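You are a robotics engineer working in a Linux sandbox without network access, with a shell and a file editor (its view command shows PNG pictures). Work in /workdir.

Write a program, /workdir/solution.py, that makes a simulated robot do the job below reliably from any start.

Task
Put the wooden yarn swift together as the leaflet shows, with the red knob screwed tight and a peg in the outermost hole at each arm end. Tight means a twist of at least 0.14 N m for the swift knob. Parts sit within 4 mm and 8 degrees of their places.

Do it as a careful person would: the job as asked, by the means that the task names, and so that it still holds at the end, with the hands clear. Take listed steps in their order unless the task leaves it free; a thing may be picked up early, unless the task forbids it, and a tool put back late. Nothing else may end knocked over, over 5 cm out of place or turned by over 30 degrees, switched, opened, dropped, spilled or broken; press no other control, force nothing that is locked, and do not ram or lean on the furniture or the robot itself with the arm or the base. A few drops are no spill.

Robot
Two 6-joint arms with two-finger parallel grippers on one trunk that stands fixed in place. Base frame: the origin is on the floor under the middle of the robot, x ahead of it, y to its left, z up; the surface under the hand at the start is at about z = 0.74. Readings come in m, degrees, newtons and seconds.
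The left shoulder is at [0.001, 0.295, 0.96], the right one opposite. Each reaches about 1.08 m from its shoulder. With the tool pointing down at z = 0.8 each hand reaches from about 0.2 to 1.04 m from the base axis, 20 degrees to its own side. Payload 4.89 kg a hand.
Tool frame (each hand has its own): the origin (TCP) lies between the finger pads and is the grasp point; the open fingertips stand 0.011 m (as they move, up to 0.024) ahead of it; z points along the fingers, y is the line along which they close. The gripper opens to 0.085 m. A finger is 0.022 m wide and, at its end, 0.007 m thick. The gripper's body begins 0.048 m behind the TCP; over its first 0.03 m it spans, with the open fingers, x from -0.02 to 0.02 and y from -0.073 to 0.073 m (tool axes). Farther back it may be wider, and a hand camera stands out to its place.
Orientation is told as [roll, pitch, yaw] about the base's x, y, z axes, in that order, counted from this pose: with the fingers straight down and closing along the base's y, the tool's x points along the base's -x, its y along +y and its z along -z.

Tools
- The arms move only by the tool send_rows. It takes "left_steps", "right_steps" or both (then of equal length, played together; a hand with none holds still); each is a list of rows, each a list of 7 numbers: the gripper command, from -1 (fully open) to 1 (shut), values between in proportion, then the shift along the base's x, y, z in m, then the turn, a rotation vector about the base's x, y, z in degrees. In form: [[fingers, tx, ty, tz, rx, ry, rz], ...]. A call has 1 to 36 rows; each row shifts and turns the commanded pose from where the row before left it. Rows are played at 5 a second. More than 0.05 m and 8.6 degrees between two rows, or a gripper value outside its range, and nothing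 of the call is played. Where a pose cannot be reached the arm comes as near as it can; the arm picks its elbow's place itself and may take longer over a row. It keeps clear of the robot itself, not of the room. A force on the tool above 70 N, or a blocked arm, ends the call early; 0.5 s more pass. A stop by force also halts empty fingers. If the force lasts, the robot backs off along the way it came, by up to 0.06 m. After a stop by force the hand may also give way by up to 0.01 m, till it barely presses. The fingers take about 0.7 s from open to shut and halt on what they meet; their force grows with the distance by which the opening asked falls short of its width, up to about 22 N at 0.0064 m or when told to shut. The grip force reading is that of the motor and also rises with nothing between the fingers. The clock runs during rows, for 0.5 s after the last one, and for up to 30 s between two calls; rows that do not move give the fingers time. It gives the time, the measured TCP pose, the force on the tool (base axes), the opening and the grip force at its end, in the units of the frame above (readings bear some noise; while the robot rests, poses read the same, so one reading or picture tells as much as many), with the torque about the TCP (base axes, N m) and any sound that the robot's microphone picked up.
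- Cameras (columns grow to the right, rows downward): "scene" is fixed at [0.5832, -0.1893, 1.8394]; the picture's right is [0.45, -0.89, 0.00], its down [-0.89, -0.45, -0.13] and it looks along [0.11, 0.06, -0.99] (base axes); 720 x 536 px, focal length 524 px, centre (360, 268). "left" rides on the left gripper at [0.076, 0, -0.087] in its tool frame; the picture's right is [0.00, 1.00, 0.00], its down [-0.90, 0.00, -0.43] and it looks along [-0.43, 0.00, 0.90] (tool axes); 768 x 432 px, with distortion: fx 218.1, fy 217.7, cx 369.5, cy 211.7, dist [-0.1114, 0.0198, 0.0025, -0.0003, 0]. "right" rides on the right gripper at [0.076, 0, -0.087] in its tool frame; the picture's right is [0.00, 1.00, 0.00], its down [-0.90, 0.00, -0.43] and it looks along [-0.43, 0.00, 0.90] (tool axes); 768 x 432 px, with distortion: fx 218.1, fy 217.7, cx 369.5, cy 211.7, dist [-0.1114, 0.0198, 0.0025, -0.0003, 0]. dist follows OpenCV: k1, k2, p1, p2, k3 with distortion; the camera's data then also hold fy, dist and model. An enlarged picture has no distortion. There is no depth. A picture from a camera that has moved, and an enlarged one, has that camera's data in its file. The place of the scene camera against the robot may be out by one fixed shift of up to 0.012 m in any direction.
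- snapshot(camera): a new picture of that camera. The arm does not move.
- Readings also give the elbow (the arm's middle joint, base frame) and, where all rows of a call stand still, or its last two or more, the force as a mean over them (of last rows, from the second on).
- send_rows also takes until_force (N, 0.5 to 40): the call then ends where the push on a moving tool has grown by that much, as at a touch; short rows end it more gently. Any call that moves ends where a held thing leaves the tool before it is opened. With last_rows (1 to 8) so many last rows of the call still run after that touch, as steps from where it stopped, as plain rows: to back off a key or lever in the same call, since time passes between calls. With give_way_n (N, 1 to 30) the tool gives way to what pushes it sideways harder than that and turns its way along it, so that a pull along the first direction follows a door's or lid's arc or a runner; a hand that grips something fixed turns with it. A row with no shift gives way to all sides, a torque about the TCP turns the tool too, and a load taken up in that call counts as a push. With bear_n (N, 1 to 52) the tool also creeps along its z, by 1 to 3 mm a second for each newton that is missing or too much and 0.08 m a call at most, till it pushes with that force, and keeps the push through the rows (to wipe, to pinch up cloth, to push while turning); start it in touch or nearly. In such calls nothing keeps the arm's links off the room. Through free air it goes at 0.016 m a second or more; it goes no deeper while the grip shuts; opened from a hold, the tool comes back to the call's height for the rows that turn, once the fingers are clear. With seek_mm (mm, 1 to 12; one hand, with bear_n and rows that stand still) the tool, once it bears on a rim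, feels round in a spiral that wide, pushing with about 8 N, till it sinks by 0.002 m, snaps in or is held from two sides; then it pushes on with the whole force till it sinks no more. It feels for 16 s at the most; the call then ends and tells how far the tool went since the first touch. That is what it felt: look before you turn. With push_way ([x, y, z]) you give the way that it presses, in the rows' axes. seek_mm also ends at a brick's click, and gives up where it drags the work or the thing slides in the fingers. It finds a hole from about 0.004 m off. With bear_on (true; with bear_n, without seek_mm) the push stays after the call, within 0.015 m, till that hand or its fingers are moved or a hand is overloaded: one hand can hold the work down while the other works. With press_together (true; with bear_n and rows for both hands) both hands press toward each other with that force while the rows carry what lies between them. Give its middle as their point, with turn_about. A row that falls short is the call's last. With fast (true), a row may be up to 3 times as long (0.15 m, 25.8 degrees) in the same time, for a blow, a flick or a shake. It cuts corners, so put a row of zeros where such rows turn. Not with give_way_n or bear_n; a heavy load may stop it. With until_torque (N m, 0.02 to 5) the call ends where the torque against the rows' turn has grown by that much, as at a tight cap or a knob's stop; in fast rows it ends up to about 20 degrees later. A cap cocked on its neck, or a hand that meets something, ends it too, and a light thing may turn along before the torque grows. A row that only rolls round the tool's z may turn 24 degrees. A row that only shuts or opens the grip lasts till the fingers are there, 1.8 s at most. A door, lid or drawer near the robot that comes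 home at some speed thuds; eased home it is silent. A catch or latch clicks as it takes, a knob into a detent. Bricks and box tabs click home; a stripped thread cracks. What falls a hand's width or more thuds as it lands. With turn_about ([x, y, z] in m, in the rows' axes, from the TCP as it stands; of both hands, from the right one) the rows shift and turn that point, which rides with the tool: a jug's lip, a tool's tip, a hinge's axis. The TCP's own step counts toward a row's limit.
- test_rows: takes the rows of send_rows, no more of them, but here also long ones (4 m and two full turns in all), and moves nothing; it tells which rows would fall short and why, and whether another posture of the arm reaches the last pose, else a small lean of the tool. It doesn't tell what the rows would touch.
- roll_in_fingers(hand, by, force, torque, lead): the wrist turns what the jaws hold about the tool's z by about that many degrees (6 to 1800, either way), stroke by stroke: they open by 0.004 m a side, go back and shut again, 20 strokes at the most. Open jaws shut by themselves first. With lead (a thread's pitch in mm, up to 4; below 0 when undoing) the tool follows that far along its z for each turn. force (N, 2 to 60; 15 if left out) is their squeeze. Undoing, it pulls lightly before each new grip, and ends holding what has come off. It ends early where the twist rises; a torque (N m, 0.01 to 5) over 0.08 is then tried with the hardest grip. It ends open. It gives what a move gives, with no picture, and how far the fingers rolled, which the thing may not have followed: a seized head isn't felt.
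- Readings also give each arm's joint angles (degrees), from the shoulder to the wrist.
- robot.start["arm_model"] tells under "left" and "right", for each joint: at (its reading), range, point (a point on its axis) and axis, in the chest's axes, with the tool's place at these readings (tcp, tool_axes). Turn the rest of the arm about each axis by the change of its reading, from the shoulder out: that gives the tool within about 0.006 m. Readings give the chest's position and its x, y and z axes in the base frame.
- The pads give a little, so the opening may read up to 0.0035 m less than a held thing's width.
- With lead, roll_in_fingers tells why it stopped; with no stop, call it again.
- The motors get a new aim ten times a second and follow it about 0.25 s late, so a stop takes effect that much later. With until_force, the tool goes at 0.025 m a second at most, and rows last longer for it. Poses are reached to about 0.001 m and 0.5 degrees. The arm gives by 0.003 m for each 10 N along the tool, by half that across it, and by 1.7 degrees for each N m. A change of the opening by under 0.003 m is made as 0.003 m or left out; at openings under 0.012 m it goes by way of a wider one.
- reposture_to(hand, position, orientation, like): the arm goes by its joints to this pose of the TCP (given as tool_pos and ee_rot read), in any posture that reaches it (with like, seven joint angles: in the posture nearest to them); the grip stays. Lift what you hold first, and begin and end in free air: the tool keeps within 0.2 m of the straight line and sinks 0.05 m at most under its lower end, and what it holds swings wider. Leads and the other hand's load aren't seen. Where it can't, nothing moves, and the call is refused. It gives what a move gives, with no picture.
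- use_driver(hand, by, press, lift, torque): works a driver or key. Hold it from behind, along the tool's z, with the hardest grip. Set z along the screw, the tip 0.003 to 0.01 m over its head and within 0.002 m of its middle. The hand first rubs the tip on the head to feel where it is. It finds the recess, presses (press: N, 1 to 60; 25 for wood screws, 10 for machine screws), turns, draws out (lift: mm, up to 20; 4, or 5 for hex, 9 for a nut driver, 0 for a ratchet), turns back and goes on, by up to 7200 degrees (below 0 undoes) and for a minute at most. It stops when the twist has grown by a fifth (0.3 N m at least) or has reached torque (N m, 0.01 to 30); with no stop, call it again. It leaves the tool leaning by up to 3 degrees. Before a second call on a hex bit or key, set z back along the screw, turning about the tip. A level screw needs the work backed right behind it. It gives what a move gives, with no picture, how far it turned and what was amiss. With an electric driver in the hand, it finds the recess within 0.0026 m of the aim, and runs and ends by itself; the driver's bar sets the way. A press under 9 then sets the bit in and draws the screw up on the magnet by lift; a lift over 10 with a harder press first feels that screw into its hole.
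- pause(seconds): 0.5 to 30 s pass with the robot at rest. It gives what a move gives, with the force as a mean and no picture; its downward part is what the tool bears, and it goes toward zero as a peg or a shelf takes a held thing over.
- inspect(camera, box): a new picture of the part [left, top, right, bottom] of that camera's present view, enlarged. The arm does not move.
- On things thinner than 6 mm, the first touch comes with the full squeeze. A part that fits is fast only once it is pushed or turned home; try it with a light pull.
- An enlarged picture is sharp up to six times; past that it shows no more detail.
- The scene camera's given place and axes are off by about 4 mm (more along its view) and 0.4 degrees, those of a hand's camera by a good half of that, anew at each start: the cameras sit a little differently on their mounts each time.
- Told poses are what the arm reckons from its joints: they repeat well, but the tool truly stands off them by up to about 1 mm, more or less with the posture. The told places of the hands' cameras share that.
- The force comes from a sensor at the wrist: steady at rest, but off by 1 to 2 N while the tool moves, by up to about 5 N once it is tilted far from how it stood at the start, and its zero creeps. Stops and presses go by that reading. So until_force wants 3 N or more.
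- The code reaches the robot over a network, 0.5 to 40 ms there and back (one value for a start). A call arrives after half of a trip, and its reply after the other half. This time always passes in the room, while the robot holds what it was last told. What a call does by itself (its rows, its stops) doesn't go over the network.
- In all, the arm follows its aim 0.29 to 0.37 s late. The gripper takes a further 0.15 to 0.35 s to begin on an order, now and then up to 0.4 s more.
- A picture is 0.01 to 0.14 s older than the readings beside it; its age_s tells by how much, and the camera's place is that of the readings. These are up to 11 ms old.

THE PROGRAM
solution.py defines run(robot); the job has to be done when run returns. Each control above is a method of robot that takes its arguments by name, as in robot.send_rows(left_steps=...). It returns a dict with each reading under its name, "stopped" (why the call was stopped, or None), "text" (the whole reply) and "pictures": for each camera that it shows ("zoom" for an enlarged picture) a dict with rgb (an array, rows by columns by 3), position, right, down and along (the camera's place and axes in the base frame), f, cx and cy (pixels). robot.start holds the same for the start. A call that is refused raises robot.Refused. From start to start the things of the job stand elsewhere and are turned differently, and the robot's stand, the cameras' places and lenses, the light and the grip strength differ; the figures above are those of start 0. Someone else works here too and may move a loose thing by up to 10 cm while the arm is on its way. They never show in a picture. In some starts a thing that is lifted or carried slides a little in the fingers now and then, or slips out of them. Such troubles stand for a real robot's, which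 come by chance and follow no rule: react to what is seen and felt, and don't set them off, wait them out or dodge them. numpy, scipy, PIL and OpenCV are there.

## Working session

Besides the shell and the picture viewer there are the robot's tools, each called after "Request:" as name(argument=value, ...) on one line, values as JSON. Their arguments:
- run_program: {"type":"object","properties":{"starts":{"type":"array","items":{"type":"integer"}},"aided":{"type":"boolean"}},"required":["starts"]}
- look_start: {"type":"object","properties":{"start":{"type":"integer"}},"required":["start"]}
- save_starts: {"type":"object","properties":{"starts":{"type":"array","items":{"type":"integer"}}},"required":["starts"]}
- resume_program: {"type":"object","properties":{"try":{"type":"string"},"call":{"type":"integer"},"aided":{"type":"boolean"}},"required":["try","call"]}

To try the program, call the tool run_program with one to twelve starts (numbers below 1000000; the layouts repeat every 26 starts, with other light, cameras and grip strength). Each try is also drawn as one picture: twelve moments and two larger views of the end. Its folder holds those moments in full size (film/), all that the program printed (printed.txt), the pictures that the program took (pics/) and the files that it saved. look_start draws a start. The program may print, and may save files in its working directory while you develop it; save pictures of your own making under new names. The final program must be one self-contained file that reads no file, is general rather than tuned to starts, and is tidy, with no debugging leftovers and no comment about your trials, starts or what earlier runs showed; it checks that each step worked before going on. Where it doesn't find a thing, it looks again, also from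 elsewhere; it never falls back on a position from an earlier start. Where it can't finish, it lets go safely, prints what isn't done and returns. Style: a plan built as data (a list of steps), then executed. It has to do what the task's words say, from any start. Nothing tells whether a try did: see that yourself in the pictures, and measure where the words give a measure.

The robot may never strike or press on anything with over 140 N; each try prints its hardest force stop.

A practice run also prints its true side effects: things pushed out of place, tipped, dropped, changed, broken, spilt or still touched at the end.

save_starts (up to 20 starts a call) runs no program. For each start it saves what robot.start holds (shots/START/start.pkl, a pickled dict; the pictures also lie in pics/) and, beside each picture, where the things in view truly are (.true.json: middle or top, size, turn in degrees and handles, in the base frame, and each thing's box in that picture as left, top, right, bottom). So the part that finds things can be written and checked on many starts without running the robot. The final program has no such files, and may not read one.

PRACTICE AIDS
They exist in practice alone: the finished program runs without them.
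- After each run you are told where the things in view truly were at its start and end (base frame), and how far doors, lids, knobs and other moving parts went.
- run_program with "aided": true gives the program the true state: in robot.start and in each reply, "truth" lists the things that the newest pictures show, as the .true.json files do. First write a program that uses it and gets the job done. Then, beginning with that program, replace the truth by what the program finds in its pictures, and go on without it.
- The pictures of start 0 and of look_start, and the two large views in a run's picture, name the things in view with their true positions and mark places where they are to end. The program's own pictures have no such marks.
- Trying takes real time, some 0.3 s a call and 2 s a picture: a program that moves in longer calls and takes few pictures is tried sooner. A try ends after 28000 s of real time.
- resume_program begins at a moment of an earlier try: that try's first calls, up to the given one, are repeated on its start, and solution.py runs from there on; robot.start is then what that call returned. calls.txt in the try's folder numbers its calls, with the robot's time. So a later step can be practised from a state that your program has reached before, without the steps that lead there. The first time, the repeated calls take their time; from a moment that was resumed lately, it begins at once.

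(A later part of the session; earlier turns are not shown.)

```bash
cd /workdir; cat src/h_steps*
```

```text
# ---------------------------------------------------------------- picking up and putting down

class Handler(Looker):
    """Moves loose things about on the table."""

    def __init__(self, robot):
        super().__init__(robot)
        self.site = None

    def stance_at(self, hand, thing, goal, hold):
        poses = twins(thing.shape, raised(goal, 5 * MM if thing.shape is WASHER else 0))
        lift = max(HOVER, TABLE + PIN.height + 15 * MM - goal[2, 3])
        return best_stance(self.bench, hand, thing, poses, inverse(hold), thing.shape.width_in(hold), lift)

    def choose_grip(self, things, goal, loose):
        """The hand, thing and grip with which picking up and, if there is a goal, putting there go most easily.

        Of like things, the earlier ones in the list are preferred.
        """
        best, shape = (np.inf,), things[0].shape
        for grip in sorted(grips_of(things[0], loose), key=lambda grip: grip.cost):
            for hand, (rank, thing) in itertools.product(self.hands, enumerate(things)):
                if grip.cost >= best[0]:
                    break
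                poses = [thing.pose] if thing.tumbled else twins(shape, thing.pose)
                start = best_stance(self.bench, hand, thing, poses, grip.tool, grip.width)
                cost = grip.cost + start.cost + 0.4 * rank
                if cost < best[0] and goal is not None:
                    cost += self.stance_at(hand, thing, goal, inverse(grip.tool)).cost
                best = min(best, (cost, hand, thing, grip, start), key=lambda entry: entry[0])
        return best[1:]

    def approach(self, hand, thing, grip, stance, lift=HOVER):
        """Look at a thing from above it and line the fingers up. Returns the pose that they have to sink to."""
        twin = inverse(thing.pose) @ stance.pose
        hand.opening = max(stance.opening, thing.shape.size[1] + 30 * MM)
        self.travel(hand, raised(stance.pose @ grip.tool, lift))
        if not self.look_at(hand, thing):
            raise thing.doubt("is not where it was")
        thing.pose = raised(thing.pose @ twin, (stance.pose - thing.pose @ twin)[2, 3])
        hand.opening = stance.opening
        hand.settle(raised(thing.pose @ grip.tool, lift - 10 * MM), play=0.6 * MM)
        return thing.pose @ grip.tool

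    def grasp(self, hand, thing, grip, stance):
        """Close the fingers on a thing. For a washer that lies about, their tips first feel for what it lies on."""
        tool = self.approach(hand, thing, grip, stance)
        if hand.sink(tool[2, 3], 3.5 * MM, 5) and (hand.pose - tool)[2, 3] > 2 * MM:
            raise thing.doubt("has something beside it that the fingers met")
        if thing.shape is WASHER and not thing.racked:
            hand.opening = grip.width + 6 * MM
            hand.play([hand.aim])
            hand.sink(tool[2, 3] - 5.5 * MM, 0.6 * MM, 3)
        hand.set_opening(0.0)
        if abs(hand.width - grip.width) > 3 * MM:
            hand.set_opening(stance.opening)
            raise thing.doubt("did not come between the fingers as it should")
        hand.held, hand.hold = thing, inverse(raised(tool, (hand.pose - tool)[2, 3])) @ thing.pose

    def take(self, hand, thing, grip, stance):
        """Grip a thing and lift it clear."""
        self.grasp(hand, thing, grip, stance)
        thing.taken_from, thing.racked = [thing.pose] * bool(thing.flat or thing.racked), False
        hand.move(raised(hand.aim, (30 if thing.shape is PEG else 15) * MM), pace=8 * MM)

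    def let_go(self, hand, opening):
        """Open the fingers and rise clear of what they held."""
        thing, hand.held = hand.held, None
        thing.pose = hand.pose @ hand.hold
        hand.set_opening(opening)
        hand.move(raised(hand.aim, HOVER), pace=10 * MM)

    def lower(self, hand, tool, entry, notch):
        """Feel the held thing down toward a tool pose, past any mere catch. Returns how far above that it rests."""
        for height, pace in ((entry - 5 * MM, 1.2 * MM), (notch + 4 * MM, 3 * MM), (-3 * MM, 1.2 * MM)):
            while (before := (hand.pose - tool)[2, 3]) > height and hand.sink(tool[2, 3] + height, pace):
                left = (hand.pose - tool)[2, 3]
                if not 2 * MM < left < min(before - MM, entry - 3 * MM):
                    return left
        return (hand.pose - tool)[2, 3]

    def put_down(self, hand, spots):
        """Put the held thing on the first of some spots that the hand can manage, or the next if it meets something.

        If it comes to rest too high at both, it hangs lower in the fingers than was seen, and is on the table.
        """
        thing = hand.held
        stances = (self.stance_at(hand, thing, spot, hand.hold) for spot in spots)
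        stances, tries = itertools.islice((stance for stance in stances if stance.pose is not None), 2), 0
        for tries, stance in enumerate(stances, 1):
            self.travel(hand, raised(stance.pose, HOVER) @ inverse(hand.hold))
            self.measure_hold(hand)
            tool = stance.pose @ inverse(hand.hold)
            hand.move(raised(tool, 35 * MM))
            if self.lower(hand, tool, 45 * MM, 4 * MM) < 6 * MM:
                break
        else:
            if tries < 2:
                raise Trouble(f"the {thing.name} cannot be put down there")
        self.let_go(hand, stance.opening)
        thing.pose = stance.pose
        if not self.look_at(hand, thing):
            raise thing.doubt("does not lie as it should")

    def hand_over(self, giver, quarters):
        """Pass the held bar to the other hand, which takes it as if it lay rolled by so many quarter turns."""
        bar, tool, taker = giver.held, inverse(giver.hold), self.other(giver)
        grip = min(rolled_grips(bar.shape, quarters), key=lambda grip: grip.tool[0, 3] * tool[0, 3])
        pose = meeting_pose(bar.shape, {giver: tool, taker: grip.tool})
        self.travel(giver, pose @ tool)
        taker.opening = WIDEST
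        self.cross(taker, pose @ grip.tool @ DRAWN_BACK)
        taker.move(pose @ grip.tool, pace=8 * MM)
        taker.set_opening(0.0)
        taken = abs(taker.width - grip.width) < 3 * MM
        if taken:
            giver.held, taker.held, taker.hold = None, bar, inverse(grip.tool)
        free = giver if taken else taker
        free.set_opening(WIDEST)
        free.move(free.aim @ DRAWN_BACK, pace=10 * MM)
        self.park(free)
        if not taken:
            raise Trouble(f"the {taker.name} hand did not get hold of the {bar.name}")
        return taker

    def roll_upright(self, bar):
        """Pick up a bar that lies on its side or back and bring it the right way up. Returns the hand that has it."""
        way, quarters = self.choose_grip([bar], None, loose=True), quarters_of(bar.pose)
        if not way:
            raise Trouble(f"the {bar.name} cannot be gripped where it lies")
        self.take(*way)
        hand = way[0]
        while quarters:
            quarters -= np.sign(quarters)
            hand = self.hand_over(hand, quarters)
        return hand

    def lay(self, thing, spots):
        """Move a thing to the first of some spots on the table that can be managed."""
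        if not thing.shape.round and self.is_far(thing):
            self.slide_near(thing)
        for spot in spots:
            way = self.choose_grip([thing], spot, loose=True)
            if way:
                self.take(*way)
                return self.put_down(way[0], [spot])
        raise Trouble(f"there is no way to move the {thing.name}")

    def spots_for(self, thing, hands):
        """Poses for a thing out of the way on the table: standing, and lying on its side or back."""
        shape = thing.shape
        spots = free_spots(self.bench, hands, thing, outline_at(self.site, thing))
        spots = spots or free_spots(self.bench, hands, thing, [])
        if shape.round:
            ways = [(shape.size[0], turn(UP * yaw) @ turn((0, 90, 0)))
                    for yaw in range(0, 360, 30) if shape is not WASHER]
        else:
            ways = [(shape.size[2 - quarters % 2], turn((90 * quarters, 0, 0))) for quarters in (1, 2, 3)]
        return spots, [spot @ shape.posed(UP * height / 2, rotation) for spot in spots for height, rotation in ways]

    def lay_aside(self, thing, goal=None):
        """Set a thing up out of the way or, if it has tumbled too awkwardly, lay it so that it can be gripped."""
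        if thing.shape is WASHER and not self.choose_grip([thing], None, loose=True):
            return self.drag_clear(thing)
        if thing.tumbled and not thing.shape.round:
            hand = self.roll_upright(thing)
            return self.put_down(hand, self.spots_for(thing, [hand])[0])
        spots, lying = self.spots_for(thing, self.hands)
        goal = next(iter(spots), None) if goal is None else goal
        handy = (spot for spot in lying * bool(thing.tumbled)
                 if self.choose_grip([Thing(thing.name, thing.shape, spot)], goal, loose=True))
        self.lay(thing, itertools.chain(spots * (thing.shape is not PEG), handy))

    def choose_slide(self, thing):
        """A shift that brings a far thing near, what is in its way, and the hand and press that can do it."""
        ways = [(hand, press, best_stance(self.bench, hand, thing, twins(thing.shape, thing.pose), press.tool,
                                          press.width, 25 * MM))
                for hand, press in itertools.product(self.hands, presses_on(thing.shape))]
        ways = sorted((way for way in ways if way[2].pose is not None), key=lambda way: way[1].cost + way[2].cost)
        slides = slides_of(self.bench, self.hands, thing)
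        for (shift, blockers), (hand, press, stance) in itertools.product(slides, ways):
            path = [shifted(stance.pose, shift * share) @ press.tool for share in np.linspace(1, 0, 12)]
            if all(np.isfinite(hand.strain(pose))
                   and self.bench.room(hand, pose, press.width, thing, *blockers) > 6 * MM for pose in path):
                return shift, blockers, hand, press, stance
        raise Trouble(f"the {thing.name} lies out of reach")

    def is_far(self, thing):
        """Whether a thing lies too far off to be gripped well."""
        if min(overreach(hand, thing.pose[:3, 3], 0.9) for hand in self.hands) < 0:
            return False
        way = self.choose_grip([thing], None, loose=True)
        return not way or way[2].cost + way[3].cost > 3

    def touch_down(self, hand, thing, press, stance):
        """Set the fingertips down on or beside a thing."""
        height = self.approach(hand, thing, press, stance._replace(opening=press.width), 25 * MM)[2, 3]
        if not hand.sink(height - 12 * MM, 1.5 * MM) or hand.pose[2, 3] > height + 6 * MM:
            raise thing.doubt("was missed by the fingertips")

    def slide_near(self, bar):
        """Slide a bar nearer with the fingertips on top of it, once what lies in its way has been moved."""
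        shift, blockers, hand, press, stance = self.choose_slide(bar)
        lane = [(bar.shape, shifted(bar.pose, shift * share)) for share in np.linspace(0, 1, 8)]
        for blocker in blockers:
            self.lay(blocker, free_spots(self.bench, self.hands, blocker, lane))
        self.touch_down(hand, bar, press, stance)
        hand.press([hand.aim] * 8, 9)
        hand.press(hand.between(hand.aim, shifted(hand.aim, shift), 7 * MM), 9)
        bar.pose, hand.opening = shifted(bar.pose, shift), WIDEST
        hand.move(raised(hand.aim, HOVER), pace=10 * MM)
        if not self.look_at(hand, bar, 20 * MM):
            raise Trouble(f"the {bar.name} did not slide along")

    def choose_drag(self, washer):
        """The hand, press and stance with which a washer can be moved toward the open table, and how."""
        drags = drags_of(self.bench, washer)
        for (press, bears), shift, hand in itertools.product(hooks_on(washer), drags, self.hands):
            start = level(*apply(washer.pose, WASHER.middle), bearing(shift))
            shift = unit(shift) * 30 * MM if bears else shift
            path = [(shifted(start, shift * share), 0) for share in np.linspace(0, 1, 5)]
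            if all(hand.strain(pose @ press.tool) < 1.5 and self.bench.room(hand, pose @ press.tool, gap, washer) > MM
                   for pose, gap in path + [(raised(start, 25 * MM), 62 * MM)]):
                return hand, press, Stance(0, start, 0), shift, bears
        raise Trouble("the fingers cannot get at the washer")

    def drag_clear(self, washer):
        """Move a washer with the shut fingertips until it lies where it can be gripped."""
        for _ in range(4):
            hand, press, stance, shift, bears = self.choose_drag(washer)
            self.touch_down(hand, washer, press, stance)
            path = [hand.aim] * 4 + hand.between(hand.aim, shifted(hand.aim, shift), 3 * MM)
            if bears:
                hand.press(path, 3)
            else:
                hand.play([raised(pose, MM) for pose in path], until_force=6)
            hand.move(raised(hand.aim, HOVER), pace=10 * MM)
            washer.pose, washer.doubted = shifted(washer.pose, shift / 2), True
            if self.survey():
                raise Trouble("the washer was moved out of sight")
            if self.choose_grip([washer], None, loose=True):
                return


# ---------------------------------------------------------------- building

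# The twist in N m at which the knob is tight, and how often a step is tried.
TIGHT = 0.14
TRIES = 7

# How far forward and sideways a hand may step, in millimetres, to see past its load.
SIDESTEPS = [(0, 0), (45, 0), (0, 45), (0, -45), (45, 45), (45, -45), (25, 0), (-30, 55), (-30, -55)]


class Worker(Handler):
    """Puts the parts on the swift."""

    def place_of(self, seat):
        """Where a part belongs, by what has been put together so far."""
        carrier = self.bench.one(seat.on).pose
        return level(*apply(carrier, (seat.out, 0, 0))[:2], TABLE + seat.height, yaw_of(carrier) + seat.yaw)

    def stands_in(self, thing):
        """Whether a part has entered the seat that it was taken to."""
        if thing.seat is None or thing.seated:
            return False
        place = self.place_of(thing.seat)
        square = thing.shape.round or abs(wrap(yaw_of(thing.pose) - yaw_of(place), 180)) < 5
        return square and apart(thing.pose, place) < 7 * MM and slant(thing.pose) < 8 \
            and (thing.pose - place)[2, 3] < thing.seat.entry - 2 * MM

    def take_for(self, seat):
        """Pick up a part for a seat: a stray one, else a near one. If no grip suits, it is first laid better."""
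        goal = self.place_of(seat)
        things = [thing for thing in self.bench.things if thing.shape is seat.shape and not thing.seated]
        things.sort(key=lambda thing: apart(thing.pose, goal))
        things = [thing for thing in things if not thing.racked][:1] or things
        way = self.choose_grip(things, goal, loose=False)
< truncated lines 281-379 >
...t_seat(hand, seat)
        place = place @ level(0, 0, 0, 180 * (abs(wrap(yaw_of(thing.pose) - yaw_of(place))) > 90))
        spread = (0.4, 0.4, 5, 3, 3, 0) if thing.shape is PEG else (0.5, 0.5, 5, 0, 0, 0 if thing.shape.round else 3)
        sag = TABLE + seat.height - place[2, 3]
        others = [(shape, raised(pose, -sag)) for shape, pose in self.bench.near(place, thing)]
        fit = max((refine([view], thing.shape, raised(place, lift), spread, 3 * MM, others, place)
                   for lift in (0, 5 * MM, 10 * MM)), key=lambda fit: fit.score)
        if fit.marks.get("body", fit.score) < 0.45 or (fit.pose - place)[2, 3] > proud:
            raise thing.doubt("is not in its place")
        thing.settle_at(level(*place[:2, 3], TABLE + seat.height, yaw_of(fit.pose)))

    def twist_in(self, hand, seat):
        """Work a peg into its tight hole by twisting it to and fro: a push hard enough by itself would tip the swift.

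        The arm sags under the push, so the peg is leant outward to suit. Returns whether it went all the way in.
        """
        def is_free(pose):
            return hand.posture(pose)[0] < 0.996 and self.bench.room(hand, pose, hand.width, hand.held) > 3 * MM

        peg = hand.aim @ hand.hold
        outward = along(bearing((peg - self.bench.one(PIN_FOOT).pose)[:3, 3]))
        leant = pose_of(peg[:3, 3], turn(np.cross(UP, outward) * 3) @ peg[:3, :3]) @ inverse(hand.hold)
        hand.press(hand.between(hand.aim, leant, MM, 0.5), 6)
        for _ in range(8):
            before = hand.pose[2, 3]
            strokes = [hand.aim @ hand.hold @ level(0, 0, 0, yaw) @ inverse(hand.hold)
                       for yaw in (5, 10, 15, 10, 5, 0, -5, -10, -15, -10, -5, 0) * 3]
            hand.press([pose if is_free(pose) else hand.aim for pose in strokes], 6)
            if before - hand.pose[2, 3] < 0.5 * MM:
                break
        return (hand.pose @ hand.hold)[2, 3] < TABLE + seat.height - 4 * MM

    def arms_askew(self):
        """How far the arms are turned from their place between the feet."""
        foot, arm = self.bench.one(PIN_FOOT), self.bench.one(LOWER_ARM)
        return wrap(yaw_of(arm.pose) - yaw_of(foot.pose) - arm.seat.yaw, 180) if arm.seated else 0.0

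    def arms_at(self, angle):
        """Each arm on the pin, with the pose that it has when the arms are turned so far from their place."""
        return [(arm, arm.pose @ level(0, 0, 0, angle - self.arms_askew()))
                for arm in self.bench.rotor() if not arm.shape.round]

    def choose_turn(self, angle):
        """The hand, arm and grip with which the arms can be turned to an angle from their place, if they have room."""
        rotor, best = self.bench.rotor(), (np.inf,)
        sweep = [self.arms_at(step) for step in np.linspace(self.arms_askew(), angle, 12)]
        for arm, pose in itertools.chain(*sweep[2:]):
            if self.bench.gap(np.pad(apply(pose, arm.shape.hull()), ((0, 0), (0, 1))), *self.bench.swift()) < 5 * MM:
                return ()
        for hand, stations, yaw in itertools.product(self.hands, zip(*sweep), (0, 180)):
            arm = stations[0][0]
            tool = level(0, 0, 0, yaw) @ bar_grips(arm.shape, [(60, 0)])[0].tool
            path = [raised(pose @ tool, lift) for _, pose in stations for lift in (0, HOVER)]
            cost = max(map(hand.strain, path))
            if cost < best[0] and all(self.bench.room(hand, pose, 45 * MM, *rotor) > 4 * MM for pose in path):
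                best = (cost, hand, arm, tool)
        return best[1:]

    def turn_arms(self, angle):
        """Grip an arm near the pin and swing it to an angle from its place. Returns whether there was a way to."""
        way = self.choose_turn(angle)
        if way:
            hand, arm, tool = way
            hand.opening = 45 * MM
            self.travel(hand, raised(arm.pose @ tool, HOVER))
            _, pin = self.sight_pin(hand, arm.seat)
            hand.settle(raised(arm.pose @ tool, HOVER - 10 * MM), play=0.6 * MM)
            if hand.sink((arm.pose @ tool)[2, 3], 3.5 * MM, 5):
                raise Trouble(f"the fingers met something beside the {arm.name}")
            hand.set_opening(0.0)
            before, path = hand.pose, hand.swing(pin, self.arms_askew() - angle, 2)
            hand.play(path + path[-1:] * 2, until_force=8)
            turned = level(*pin, wrap(yaw_of(hand.pose) - yaw_of(before)))
            self.bench.shift(self.bench.rotor(), level(*pin), turned)
            hand.set_opening(45 * MM)
            hand.move(raised(hand.aim, HOVER), pace=10 * MM)
            self.sight_pin(hand, arm.seat)
        return bool(way)

    def gap_to_arms(self, angle, things):
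        """How near, seen from above, the arms come to any of some things that lie lower than they do."""
        hulls = [apply(thing.pose, thing.shape.hull()) for thing in things]
        return min([0.05] + [footprint_gap(arm.shape, pose, hull).min() for arm, pose in self.arms_at(angle)
                             for hull in hulls if hull[:, 2].max() < pose[2, 3]])

    def strays(self):
        """The small parts that lie about."""
        return [thing for thing in self.bench.things
                if thing.known and thing.shape.round and not (thing.seated or thing.racked)]

    def is_covered(self, thing):
        """Whether an arm keeps the fingers from a part that lies under it."""
        return self.gap_to_arms(self.arms_askew(), [thing]) < 15 * MM and not self.choose_grip([thing], None, True)

    def uncover(self):
        """Turn the arms so as to bare the table under them. Returns whether that could be done."""
        angles = [angle for angle in (35, -35, 25, -25, 0) if abs(angle - self.arms_askew()) > 20]
        angles.sort(key=lambda angle: -self.gap_to_arms(angle, self.strays()))
        return any(map(self.turn_arms, angles))

    def free_hands(self):
        """Draw the hands out of the work and put what they hold back where it came from, or else aside."""
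        for hand in self.hands:
            thing = hand.held
            if thing:
                lift = TABLE + PIN.height + 15 * MM - (hand.aim @ hand.hold)[2, 3]
                hand.move(raised(hand.aim, max(0.0, lift)), pace=6 * MM)
                home, thing.taken_from = thing.taken_from, []
                standing, lying = self.spots_for(thing, [hand])
                self.put_down(hand, home + (lying + standing if thing.shape is PEG else standing + lying))
            else:
                hand.set_opening(max(hand.opening, hand.width + 10 * MM))
            hand.move(raised(hand.aim, max(0.0, TABLE + 0.2 - hand.aim[2, 3])), pace=20 * MM)

    def is_astray(self, thing):
        """Whether a loose part lies badly or in the way. Pegs and washers are picked up from wherever they lie."""
        if not thing.known or thing.seated or thing.shape in (RACK, LEAFLET, PEG, WASHER):
            return False
        if not thing.flat:
            return not (thing.shape is KNOB and self.stands_in(thing))
        points = apply(thing.pose, thing.shape.hull())
        return any(footprint_gap(*bar, points).min() < 10 * MM for bar in outline_at(self.site, thing))

    def recover(self):
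        """After some trouble: free the hands, see where everything is now, and put right what lies astray."""
        self.free_hands()
        turned = False
        for _ in range(6):
            missing = self.survey()
            if self.bench.swift():
                self.site = self.bench.one(PIN_FOOT).pose
            for thing in filter(self.stands_in, self.bench.things):
                place = self.place_of(thing.seat)
                if thing.known and thing.shape is not PEG and (thing.pose - place)[2, 3] < 4 * MM:
                    thing.settle_at(level(*place[:3, 3], yaw_of(thing.pose)))
            astray = list(filter(self.is_astray, self.bench.things))
            if not turned and (missing or any(map(self.is_covered, self.strays()))) and self.uncover():
                turned = True
            elif astray:
                self.lay_aside(max(astray, key=lambda thing: apply(thing.pose, thing.shape.middle)[2]))
            else:
                break
        if missing or astray:
            raise Trouble(f"the {(missing + astray)[0].name} is lost or lies badly")
        if abs(self.arms_askew()) > 8 and self.gap_to_arms(0, self.strays()) > 15 * MM:
            self.turn_arms(0)

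    def carry_out(self, action, details):
        """Do one step of the plan; after trouble, recover and try again, giving things a wider berth."""
        for attempt in range(TRIES):
            self.berth = min(BERTH + attempt * 10 * MM, 45 * MM)
            try:
                if attempt:
                    self.recover()
                return action(self, *details)
            except (Trouble, ValueError, self.robot.Refused) as trouble:
                print(f"Trouble: {trouble}")
        raise Stuck("one step kept going wrong")

    def stand_down(self):
        """Put down whatever is held and take the hands clear."""
        for _ in range(TRIES):
            try:
                self.free_hands()
                for hand in self.hands:
                    self.park(hand)
                return
            except (Trouble, ValueError, self.robot.Refused) as trouble:
                print(f"Trouble: {trouble}")

    # ------------------------------------------------------------ the kinds of step

    def find_parts(self):
        missing = self.survey()
        if missing:
            raise Stuck(f"the {missing[0].name} is nowhere to be seen")

    def gather(self):
        """Bring the bars that lie too far off within reach."""
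        for bar in map(self.bench.one, YAWS):
            if self.is_far(bar):
                self.slide_near(bar)

    def make_room(self):
        """Choose where to build, move aside what lies there, and fetch small parts from where they would be cut off."""
        for site, blockers in choose_site(self.bench, self.hands):
            if all(free_spots(self.bench, self.hands, thing, outline_at(site, thing)) for thing in blockers):
                self.site = site
                for thing in sorted(blockers, key=lambda thing: thing.shape.round):
                    self.lay_aside(thing)
                for thing in filter(self.is_far, map(self.bench.one, (SPACER, KNOB))):
                    self.lay_aside(thing)
                return
        raise Stuck("there is no room to build the swift")

    def set_foot(self):
        foot = self.bench.one(PIN_FOOT)
        if apart(foot.pose, self.site) > 5 * MM or abs(wrap(yaw_of(foot.pose) - yaw_of(self.site), 180)) > 3:
            self.lay(foot, [self.site])
        foot.seated = True

    def is_filled(self, seat):
        return any(thing.seat == seat for thing in self.bench.swift())

    def put_on(self, seat):
        if not self.bench.swift():
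            self.set_foot()
        if not self.is_filled(seat):
            hand = self.take_for(seat)
            thing = hand.held
            _, stance = self.fit_on(hand, seat)
            self.let_go(hand, stance.opening)
            self.confirm(hand, thing)

    def start_knob(self, seat):
        """Set the knob on the pin and give it half a turn under a light push, so that its thread takes."""
        knob = self.bench.one(KNOB)
        if self.is_filled(seat):
            return
        if self.stands_in(knob):
            hand, _, _, stance = way = self.way_to(knob)
            self.grasp(*way)
        else:
            hand = self.take_for(seat)
            tool, stance = self.line_up(hand, seat)
            hand.sink(tool[2, 3], 1.2 * MM)
            if (hand.pose - tool)[2, 3] > seat.entry - 2.5 * MM:
                hand.press([hand.aim] * 3, 4, seek_mm=4)
            if not 4 * MM < (hand.pose - tool)[2, 3] < seat.entry - 2.5 * MM:
                raise Trouble("the knob does not go on the pin")
        angle = min(180, hand.posture(hand.aim)[2] + 160)
        hand.press(hand.swing((hand.pose @ hand.hold)[:3, 3], angle, 8), 3)
        self.let_go(hand, stance.opening)
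        knob.settle_at(level(*knob.pose[:3, 3]))

    def wrench(self, hand):
        """Grip the knob hard and turn it on by small steps. Returns the greatest twist that was felt."""
        slack, twists = hand.twist, []
        hand.set_opening(0.0)
        while len(twists) < 8 and sum(twist > TIGHT * 1.3 for twist in twists) < 2:
            hand.press([hand.aim] * 2 + hand.swing(hand.aim[:3, 3], 4, 1), 2.5)
            twists.append(hand.twist - slack)
        hand.set_opening(50 * MM)
        return sorted(twists)[-2]

    def tighten(self, seat):
        """Run the knob down its thread, twist it tight and check that it has come all the way down."""
        self.start_knob(seat)
        hand, knob, _, _ = way = self.way_to(self.bench.one(KNOB))
        tool = self.approach(*way)
        hand.sink(tool[2, 3], 3.5 * MM, 5)
        for _ in range(6):
            resists = hand.roll(1080)
            hand.move(raised(tool, (hand.pose - tool)[2, 3]))
            if resists and self.wrench(hand) > TIGHT * 1.1:
                hand.move(raised(tool, HOVER), pace=10 * MM)
                return self.confirm(hand, knob, 3 * MM)
        raise knob.doubt("does not get tight")

    def leave_peg(self, hand, tool, stance, proud):
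        """Bring the arm level again by its peg, let go and check the peg."""
        peg = hand.held
        hand.move(tool, pace=3 * MM)
        self.let_go(hand, stance.opening)
        self.confirm(hand, peg, proud)

    def put_peg(self, seats):
        """Fill a hole: one where a peg stands half in, the one across from a lone peg, or else the farthest."""
        for peg in filter(self.stands_in, self.bench.things):
            hand, _, _, stance = way = self.way_to(peg)
            self.grasp(*way)
            self.twist_in(hand, peg.seat)
            tool = level(*peg.pose[:2, 3], TABLE + peg.seat.height, yaw_of(peg.pose)) @ inverse(hand.hold)
            return self.leave_peg(hand, tool, stance, 4 * MM)
        free = [seat for seat in seats if not self.is_filled(seat)]
        seat = max(free, key=lambda seat: self.place_of(seat)[0, 3] - sum(other.on is seat.on for other in free))
        hand = self.take_for(seat)
        for _ in range(3):
            tool, stance = self.line_up(hand, seat)
            hand.sink(tool[2, 3] - 5 * MM, 1.2 * MM, 3)
            if self.twist_in(hand, seat):
                return self.leave_peg(hand, tool, stance, 2.8 * MM)
            hand.move(raised(tool, seat.entry + 14 * MM), pace=4 * MM)
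        raise Trouble("the peg does not go into its hole")

    def square_arms(self):
        """The arms turn freely, so the knob or the fingers may have dragged them out of their place."""
        if abs(self.arms_askew()) > 3:
            self.turn_arms(0)
        if abs(self.arms_askew()) > 6:
            raise Trouble("the arms are not midway between the feet")
```

```bash
cd /workdir; sed -n 272,385p src/h_steps.py
```

```text
            and (thing.pose - place)[2, 3] < thing.seat.entry - 2 * MM

    def take_for(self, seat):
        """Pick up a part for a seat: a stray one, else a near one. If no grip suits, it is first laid better."""
        goal = self.place_of(seat)
        things = [thing for thing in self.bench.things if thing.shape is seat.shape and not thing.seated]
        things.sort(key=lambda thing: apart(thing.pose, goal))
        things = [thing for thing in things if not thing.racked][:1] or things
        way = self.choose_grip(things, goal, loose=False)
        if not way:
            things = things[:1]
            self.lay_aside(things[0], goal)
            way = self.choose_grip(things, goal, loose=False)
        if not way:
            raise Trouble(f"the {things[0].name} cannot be gripped where it lies")
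        way[1].seat = seat
        self.take(*way)
        return way[0]

    def way_to(self, thing):
        """How to grip a part that stands on the swift."""
        way = self.choose_grip([thing], None, loose=False)
        if not way:
            raise thing.doubt("cannot be gripped where it stands")
        return way

    def look_past_load(self, hand, tool, target):
        """Go near a tool pose, to where the camera sees a target point past the held thing."""
        marks = target + np.vstack([ring(9 * MM)[0][::4] * 9 * MM, UP * -8 * MM])
        ahead = along(bearing(-tool[:3, 0]))
        for forward, sideways in SIDESTEPS:
            pose = shifted(tool, (ahead * forward + np.cross(UP, ahead) * sideways) * MM)
            eye = (pose @ hand.camera)[:3, 3]
            hidden = gripper_shape(hand.width).hides(pose, marks, eye)
            hidden |= hand.held.shape.hides(pose @ hand.hold, marks, eye)
            if not hidden.any() and np.isfinite(hand.strain(pose)) and self.room_on_way(hand, [pose]) > 8 * MM:
                return self.travel(hand, pose)
        self.travel(hand, tool)

    def sight_hole(self, hand, seat):
        """Fit the end of an arm, which may sag or rise, to a close-up. Returns the picture and the hole's place."""
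        arm, mouth = self.bench.one(seat.on), raised(self.place_of(seat), seat.entry)
        view = hand.close_up(middle_of(WASHER, mouth, 30 * MM))
        end, best = arm.pose @ level(seat.out, 0, 0), Fit(None, 0.0, {})
        for tilt in (0, 1.2, -1.2, 2.4, -2.4):
            guess = nudge(arm.pose, (0, 0, 0, 0, tilt, 0)) @ level(seat.out, 0, 0)
            fit = locate([view], group(end, [(arm.shape, arm.pose)]), guess, 14 * MM, 4, 2 if tilt else 0.5,
                         self.bench.near(mouth, arm))
            best = max(best, fit, key=lambda fit: fit.score)
            if best.score > 0.85:
                break
        if best.score < 0.4:
            raise Trouble("the end of the arm is not where it was")
        self.bench.shift(self.bench.rotor(), end, level(*best.pose[:2, 3], end[2, 3], yaw_of(best.pose)))
        return view, best.pose[:3, 3] + UP * (TABLE + seat.height - end[2, 3])

    def sight_pin(self, hand, seat):
        """Fit the swift and then its pin to a close-up. Returns the picture and the place of the pin."""
        foot = self.bench.one(PIN_FOOT)
        top = max(thing.pose[2, 3] + thing.shape.height for thing in self.bench.swift())
        view = hand.close_up(np.vstack([middle_of(SPACER, level(*foot.pose[:2, 3], top - SPACER.height), 20 * MM),
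                                        apply(foot.pose, PIN.hull()[-8:] * (4, 4, 1))]))
        if not self.fit_swift([view], 8 * MM, 3):
            raise Trouble("the swift is not where it was")
        fit = refine([view], PIN, foot.pose, (1, 1, 0.3, 0, 0, 0), 1.2 * MM, self.bench.near(foot.pose, foot))
        return view, (*(fit.pose if fit.score > 0.4 else foot.pose)[:2, 3], TABLE + seat.height)

    def sight_seat(self, hand, seat):
        """A close-up of a seat, and where exactly a part has to sit by that picture."""
        view, place = (self.sight_hole if seat.out else self.sight_pin)(hand, seat)
        return view, level(*place, yaw_of(self.place_of(seat)))

    def line_up(self, hand, seat):
        """Bring the held part just over its seat. Returns the tool's pose with the part seated, and the stance."""
        thing, goal = hand.held, self.place_of(seat)
        stance = self.stance_at(hand, thing, goal, hand.hold)
        if stance.pose is None:
            raise Trouble(f"the {thing.name} sits badly in the fingers")
        yaw, clear = yaw_of(stance.pose), seat.entry + seat.notch + (22 if thing.shape is PEG else 14) * MM
        mouth = goal[:3, 3] + UP * (seat.entry + seat.notch)
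        self.look_past_load(hand, raised(level(*goal[:3, 3], yaw), clear) @ inverse(hand.hold), mouth)
        self.measure_hold(hand)
        _, seen = self.sight_seat(hand, seat)
        yaw += 0 if thing.shape.round else wrap(yaw_of(seen) - yaw, 180)
        tool = level(*seen[:3, 3], yaw) @ inverse(hand.hold)
        hand.move(raised(tool, clear), pace=10 * MM)
        hand.settle(raised(tool, seat.entry + 4 * MM), apply(hand.hold, UP * seat.notch))
        return tool, stance

    def fit_on(self, hand, seat):
        """Lower the held part into its seat, feeling for the hole if need be. Returns as line_up does."""
        for _ in range(3):
            tool, stance = self.line_up(hand, seat)
            left = self.lower(hand, tool, seat.entry, seat.notch)
            for _ in range(2):
                if 5.5 * MM < left < seat.entry + 4 * MM:
                    hand.press([hand.aim] * 3, 5, seek_mm=4)
                    left = self.lower(hand, tool, seat.entry, seat.notch)
            if left < 5.5 * MM:
                return tool, stance
            hand.move(raised(hand.aim, seat.entry + 14 * MM - left), pace=6 * MM)
        raise Trouble(f"the {hand.held.name} does not go into its place")

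    def confirm(self, hand, thing, proud=4.5 * MM):
        """Check with a close-up that a part sits in its seat, and no more than so proud of it."""
        seat = thing.seat
        thing.pose = raised(thing.pose, TABLE + seat.height - thing.pose[2, 3])
        view, place = self.sight_seat(hand, seat)
        place = place @ level(0, 0, 0, 180 * (abs(wrap(yaw_of(thing.pose) - yaw_of(place))) > 90))
        spread = (0.4, 0.4, 5, 3, 3, 0) if thing.shape is PEG else (0.5, 0.5, 5, 0, 0, 0 if thing.shape.round else 3)
        sag = TABLE + seat.height - place[2, 3]
        others = [(shape, raised(pose, -sag)) for shape, pose in self.bench.near(place, thing)]
        fit = max((refine([view], thing.shape, raised(place, lift), spread, 3 * MM, others, place)
                   for lift in (0, 5 * MM, 10 * MM)), key=lambda fit: fit.score)
```

```bash
cd /workdir; cat src/g_looking.py src/i_plan.py
```

```text
# ---------------------------------------------------------------- moving about and looking

# Bars of one size: the one with its notch on top, and the one with its notch underneath.
LOOKALIKES = {shape: pair for pair in ((LOWER_ARM, UPPER_ARM), (PIN_FOOT, CROSS_FOOT)) for shape in pair}

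# Where the hand cameras look the table over from: x, y for the left, y for the right, z, yaw for the left.
LOOKOUTS = [(0.63, 0.14, -0.40, 1.17, 0), (0.70, 0.24, -0.50, 1.13, -25), (0.66, 0.05, -0.31, 1.10, 20)]

# Views that show up a camera's mount: the tool's spin and lean, where in the picture the bar lies, and how far off.
CHECK_VIEWS = [(0, 0, 0, -0.3, 0.17), (-100, 0, 0.8, -0.6, 0.15), (0, -25, -0.8, 0, 0.2), (0, 25, -0.8, -0.6, 0.15),
               (100, 25, 0.8, -0.6, 0.15), (100, -25, 0.8, 0, 0.2)]

# Where in the picture a fallen thing lies in the views that are taken of it.
SEEK_VIEWS = [(0.55, 0.05), (0, -0.4), (-0.55, 0.05)]

# How far a travelling hand keeps off things.
BERTH = 14 * MM

PARKED = {"left": (0.50, 0.52, 1.05), "right": (0.50, -0.68, 1.05)}


class Looker:
    """Moves the hands about over the bench and finds out where things are."""

    def __init__(self, robot):
        self.robot, self.bench = robot, Bench()
        self.hands = [Hand(robot, name) for name in ("left", "right")]
        self.berth = BERTH

    def other(self, hand):
        return self.hands[hand is self.hands[0]]

    def room_on_way(self, hand, path):
        """How near the gripper and its load come to anything along a path."""
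        rooms = [self.bench.room(hand, pose, max(hand.opening, hand.width), hand.held) for pose in path]
        if hand.held:
            rooms += [self.bench.room_for(hand.held, pose @ hand.hold) for pose in path]
        return min(rooms)

    def kept_low(self, hand, path, lowest):
        """The path, let down toward some height along the stretches where there is ample room under it."""
        dips = np.zeros(len(path))
        for i, pose in enumerate(path):
            for dip in np.arange(12 * MM, pose[2, 3] - lowest, 12 * MM):
                if self.room_on_way(hand, [raised(pose, -dip)]) < self.berth + 14 * MM:
                    break
                dips[i] = dip
        return [raised(pose, -dips[max(i - 3, 0):i + 4].min()) for i, pose in enumerate(path)]

    def cross(self, hand, target):
        """Rise no higher than is needed to pass over things, cross, and come down to the target."""
        lowest = min(hand.aim[2, 3], target[2, 3])
        for floor in lowest + np.arange(0, 0.25, 0.012):
            start, end = (hand.drawn_in(raised(pose, max(0.0, floor - pose[2, 3]))) for pose in (hand.aim, target))
            path = [start, *hand.between(start, end, 12 * MM, 3)]
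            if self.room_on_way(hand, path) > self.berth:
                break
        if hand.held:
            path = self.kept_low(hand, path, lowest)
            hand.move(*path[:-1:2], path[-1], target, pace=25 * MM)
        else:
            hand.move(start, end, target, pace=45 * MM)

    def travel(self, hand, target):
        """Cross to a target once the other hand is out of the way."""
        self.park(self.other(hand))
        self.cross(hand, target)

    def park(self, hand):
        place = tool_pose(PARKED[hand.name])
        if apart(hand.aim, place) > 0.02:
            self.cross(hand, place)

    def look_over(self, lookout):
        """Map the table from a pair of wide pictures."""
        x, *ys, z, yaw = lookout
        for hand, y, side in zip(self.hands, ys, (1, -1)):
            if (hand.aim[1, 3] - y) * side < -0.05:
                self.park(hand)
        for hand, y, side in zip(self.hands, ys, (1, -1)):
            tool = tool_pose((0, 0, 0), side * yaw, 10)
            hand.opening = WIDEST
            self.cross(hand, shifted(tool, np.array((x, y, z)) - (tool @ hand.camera)[:3, 3]))
        table = TableMap([hand.overview() for hand in self.hands])
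        if self.bench.map:
            table.top = self.bench.map.top
        self.bench.map = table

    def verify(self, thing, guess):
        """Fit a thing to the wide pictures near a guess, and judge that by a close-up and against its lookalike."""
        shapes, others = LOOKALIKES.get(thing.shape, [thing.shape]), self.bench.near(guess, thing)
        views, turn_reach = self.bench.map.views_of(guess), 0 if thing.shape.round else 4
        wide = {shape: locate(views, shape, guess, 14 * MM, turn_reach, 3, others) for shape in shapes}
        if wide[thing.shape].score < 0.2:
            return wide[thing.shape]
        hand = min(self.hands, key=lambda hand: apart(hand.pose, guess))
        view = hand.close_up(middle_of(thing.shape, wide[thing.shape].pose, 15 * MM))
        close = {shape: locate([view], shape, wide[shape].pose, 4 * MM, turn_reach / 4, 3, others) for shape in shapes}
        scores = {shape: min((wide[shape].score + 2 * fit.score) / 3, fit.score + 0.1) for shape, fit in close.items()}
        likeliest = max(shapes, key=lambda shape: scores[shape] + 0.3 * close[shape].marks.get("lip", 0.35))
        pose = close[thing.shape].pose
        return Fit(level(*pose[:2, 3], TABLE, yaw_of(pose)), scores[thing.shape] * (likeliest is thing.shape), {})

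    def find(self, thing):
        """Look for a loose thing where it last was and then wherever its colour shows."""
        guesses = [] if thing.pose is None else [level(*thing.pose[:2, 3], TABLE, yaw_of(thing.pose))]
        guesses += self.bench.map.patches(thing.shape, 3, taken=self.bench.besides(thing))
        best = Fit(None, 0.0, {})
        for guess in guesses:
            if thing.shape is RACK and guess[0, 0] < 0:
                guess = guess @ level(0, 0, 0, 180)
            best = max(best, self.verify(thing, guess), key=lambda fit: fit.score)
            if best.score > 0.62:
                break
        if best.score > 0.45:
            thing.pose = best.pose
        return best.score > 0.45

    def view_from(self, hand, point, spin, lean, *sight, distance):
        """The tool's pose with a point at some place in the camera's picture, so far off or as much more as is safe."""
        tool = tool_pose((0, 0, 0), hand.posture(tool_pose(point))[1] + spin, lean)
        tool = shifted(tool, point - apply(tool @ hand.camera, unit(np.array([*sight, 1])) * distance))
        while self.bench.room(hand, tool, WIDEST) < 20 * MM:
            tool = raised(tool, 15 * MM)
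        return tool

    def seek_near(self, thing, guess):
        """Look from three sides at a place where a thing may lie any way round."""
        shape, reach = thing.shape, (90 if thing.shape.round else 45) * MM
        point = np.array([*apply(guess, shape.middle)[:2], TABLE + 30 * MM])
        hand = min(self.hands, key=lambda hand: overreach(hand, point, 0))
        half = shape.size[:2] / 2 + reach
        corners = apply(level(*point, yaw_of(guess)), list(itertools.product(*zip(-half, half), (-0.03, 0.05))))
        views = []
        for sight in SEEK_VIEWS:
            self.travel(hand, hand.drawn_in(self.view_from(hand, point, 0, 0, *sight, distance=0.3)))
            views.append(hand.close_up(corners))
        return locate_fallen(views, shape, guess, reach, self.bench.besides(thing))

    def seek(self, thing):
        """Look for a fallen thing where its colour shows and where it last was, and then where it seemed likeliest."""
        shape, best = thing.shape, Fit(thing.pose, 0.0, {})
        size = shape.size[[2, 1]] if shape is PEG else shape.size[:2]
        patches = self.bench.map.patches(RACK if shape is WASHER else shape, 2, size, self.bench.besides(thing))
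        guesses = sorted(patches + [thing.pose],
                         key=lambda guess: apart(guess, thing.pose) + 0.12 * (guess is thing.pose))
        for guess in guesses + [None]:
            best = max(best, self.seek_near(thing, best.pose if guess is None else guess), key=lambda fit: fit.score)
            if best.score > 0.78:
                break
        if best.score > 0.55:
            thing.racked = thing.racked and np.linalg.norm((best.pose - thing.pose)[:3, 3]) < 4 * MM
            thing.pose = best.pose
        return best.score > 0.55

    def find_rack(self):
        """What stands in the rack goes along with it."""
        rack = self.bench.one(RACK)
        before = rack.pose
        if self.find(rack) and before is None:
            for shape, places in ((PEG, RACK_PEGS), (WASHER, RACK_WASHERS)):
                for thing, place in zip((thing for thing in self.bench.things if thing.shape is shape), places):
                    thing.pose, thing.racked = rack.pose @ place, True
        elif before is not None:
            self.bench.shift([thing for thing in self.bench.things if thing.racked], before, rack.pose)

    def fit_body(self, views, things, reach, turn_reach):
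        """Fit some parts of the swift as one body. Returns how well they show."""
        base = self.bench.one(PIN_FOOT).pose
        body = group(base, [(thing.shape, thing.pose) for thing in things])
        fit = locate(views, body, base, reach, turn_reach, 1.0, self.bench.near(base, *things))
        if fit.score > 0.35:
            self.bench.shift(things, base, level(*fit.pose[:2, 3], TABLE, yaw_of(fit.pose)))
        return fit.score

    def fit_swift(self, views, reach, turn_reach):
        """Fit what has been put together; its arms can turn against its feet. Returns whether it shows."""
        swift, rotor = self.bench.swift(), self.bench.rotor()
        found = self.fit_body(views, swift, reach, turn_reach) > (0.35 if len(swift) > 1 else 0.6)
        if found and rotor:
            self.fit_body(views, rotor, MM, 30)
            self.fit_body(views, [thing for thing in swift if thing not in rotor], MM, turn_reach + 8)
        return found

    def survey(self):
        """Find everything, from further lookouts if something does not show from the first. Returns what is missing."""
        bench, foot = self.bench, self.bench.one(PIN_FOOT)
        wanted = [thing for thing in bench.things if not thing.seated and thing.shape is not LEAFLET]
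        for lookout in LOOKOUTS:
            self.look_over(lookout)
            if bench.one(LEAFLET).pose is None:
                bench.one(LEAFLET).pose = bench.map.find_leaflet(View(self.robot.start["pictures"]["scene"])).pose
            if bench.swift():
                views = bench.map.views_of(foot.pose)
                found = self.fit_swift(views, 12 * MM, 4) or self.fit_swift(views, 0.11, 30)
                if not found and bench.swift() == [foot]:
                    foot.doubt("has been upset")
                    wanted.insert(0, foot)
            for thing in wanted:
                if thing.shape is RACK:
                    self.find_rack()
                elif thing.pose is None:
                    self.find(thing)
                elif not thing.racked:
                    thing.doubted = thing.doubted or not thing.flat or not self.find(thing)
            for thing in wanted:
                thing.doubted = thing.doubted and not self.seek(thing)
            wanted = [thing for thing in wanted if not thing.known]
            if not wanted:
                break
        return wanted

    def check_camera(self, hand, thing):
        """Work out how a camera sits on its mount, and how high its arm takes the table to be, from views of a bar."""
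        views = []
        for *way, distance in CHECK_VIEWS:
            tool = self.view_from(hand, apply(thing.pose, UP * thing.shape.height), *way, distance=distance)
            if np.isfinite(hand.strain(tool)):
                self.travel(hand, tool)
                views.append(hand.close_up(middle_of(thing.shape, thing.pose, 8 * MM)))
        mount, fits = calibrate(views, thing.shape, thing.pose, self.bench.near(thing.pose, thing))
        if sum(fit.score > 0.6 for fit in fits) < 4:
            raise Trouble(f"the {thing.name} did not show well enough to check the {hand.name} camera")
        hand.correct(mount, UP * (TABLE - fits[0].pose[2, 3]))

    def check_cameras(self):
        bars = [self.bench.one(shape) for shape in (LOWER_ARM, UPPER_ARM, CROSS_FOOT)]
        for hand in self.hands:
            self.check_camera(hand, min(bars, key=lambda bar: abs(overreach(hand, bar.pose[:3, 3], 0.6))))

    def look_at(self, hand, thing, reach=12 * MM):
        """Find a thing in a close-up near its last known place. Returns whether it is there."""
        shape, pose = thing.shape, thing.pose
        view = hand.close_up(middle_of(shape, pose, reach))
        if thing.tumbled:
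            pose = level(*apply(pose, shape.middle), yaw_of(pose))
            shape = group(pose, [(shape, thing.pose)])
        fit = locate([view], shape, pose, reach, 0 if shape.round else 3, 1.0, self.bench.near(pose, thing))
        if fit.score > 0.45:
            self.bench.shift([thing], pose, fit.pose)
        return fit.score > 0.45

    def measure_hold(self, hand):
        """See how the held thing sits between the pads: it can slide and tip there, but hardly twist."""
        thing = hand.held
        shape, guess = thing.shape, hand.pose @ hand.hold
        shank = apply(guess, PEG.hull()[:32] * (2, 2, 1.6) - UP * 25 * MM)
        view = hand.close_up(shank if shape is PEG else middle_of(shape, guess, 5 * MM))
        guess, others = view.tool @ hand.hold, self.bench.near(guess, thing)
        spread = np.array([5, 0.5, 2.5, 0.8, 5, 0 if shape.round else 0.8])

        def merit(fit):
            """A slide along the line of sight hardly shows, so an unexpected pose has to fit clearly better."""
            return fit.score - 0.12 * ramp(np.linalg.norm((fit.pose - guess)[:3, 3]), 1.5 * MM, 3.5 * MM)

        fit = refine([view], shape, guess, spread, 2.5 * MM, others)
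        for sunk in np.arange(0, {PEG: 30, SPACER: 15, KNOB: 15}.get(shape, 5), 5) * MM:
            if merit(fit) < (0.8 if shape is PEG else 0.7):
                slid = search([view], shape, raised(guess, -sunk), (15 * MM, 1.5 * MM), 0, others)
                fit = max(fit, refine([view], shape, slid, spread, 3 * MM, others), key=merit)
        if abs((inverse(guess) @ fit.pose)[2, 3]) < 1.5 * MM:
            tipped = not shape.round or slant(inverse(guess) @ fit.pose) > 3
            firm = refine([view], shape, fit.pose, spread * (1, 1, 0, tipped, tipped, 1), 1.5 * MM, others, prior=guess)
            fit = firm if shape.round or firm.score > fit.score - 0.1 else fit
        if fit.score > 0.4:
            hand.hold = inverse(view.tool) @ fit.pose
        thing.pose = hand.pose @ hand.hold


# ---------------------------------------------------------------- the plan

# A part's seat: the part that carries it, how far out on that, how it is turned against it, the height of its
# underside over the table, how far it travels from entering to sitting, and how deep its notch has to mesh.
Seat = namedtuple("Seat", "shape on out yaw height entry notch")


def on_pin(shape, height, on=PIN_FOOT, yaw=0, notch=0):
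    return Seat(shape, on, 0.0, yaw, height * MM, PIN.height - (height + notch) * MM, notch * MM)


OUTER_HOLES = [Seat(PEG, arm, out * MM, 0, 51 * MM, 16 * MM, 0.0)
               for arm in (LOWER_ARM, UPPER_ARM) for out in (190, -190)]

PLAN = [
    ("find the parts", Worker.find_parts),
    ("check the cameras", Worker.check_cameras),
    ("see where the parts lie now", Worker.find_parts),
    ("gather the parts", Worker.gather),
    ("make room", Worker.make_room),
    ("set out the foot with the pin", Worker.set_foot),
    ("lay the cross foot over it", Worker.put_on, on_pin(CROSS_FOOT, 0, yaw=90, notch=12)),
    ("put on the spacer", Worker.put_on, on_pin(SPACER, 24)),
    ("put on the first washer", Worker.put_on, on_pin(WASHER, 46)),
    ("put on the lower arm", Worker.put_on, on_pin(LOWER_ARM, 49, yaw=45)),
    ("lay the upper arm over it", Worker.put_on, on_pin(UPPER_ARM, 49, on=LOWER_ARM, yaw=90, notch=9)),
    ("put on the second washer", Worker.put_on, on_pin(WASHER, 67)),
    ("set the knob on the pin", Worker.start_knob, on_pin(KNOB, 70.5)),
    ("screw the knob tight", Worker.tighten, on_pin(KNOB, 70.5)),
    *((f"put in the {nth} peg", Worker.put_peg, OUTER_HOLES) for nth in ("first", "second", "third", "fourth")),
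    ("turn the arms to midway between the feet", Worker.square_arms),
]


def run(robot):
    worker = Worker(robot)
    for index, (_, action, *details) in enumerate(PLAN):
        try:
            worker.carry_out(action, details)
        except Exception as reason:
            print(f"Giving up: {reason}. Not done: " + "; ".join(name for name, *_ in PLAN[index:]))
            break
    else:
        print("The swift is together.")
    worker.stand_down()
```

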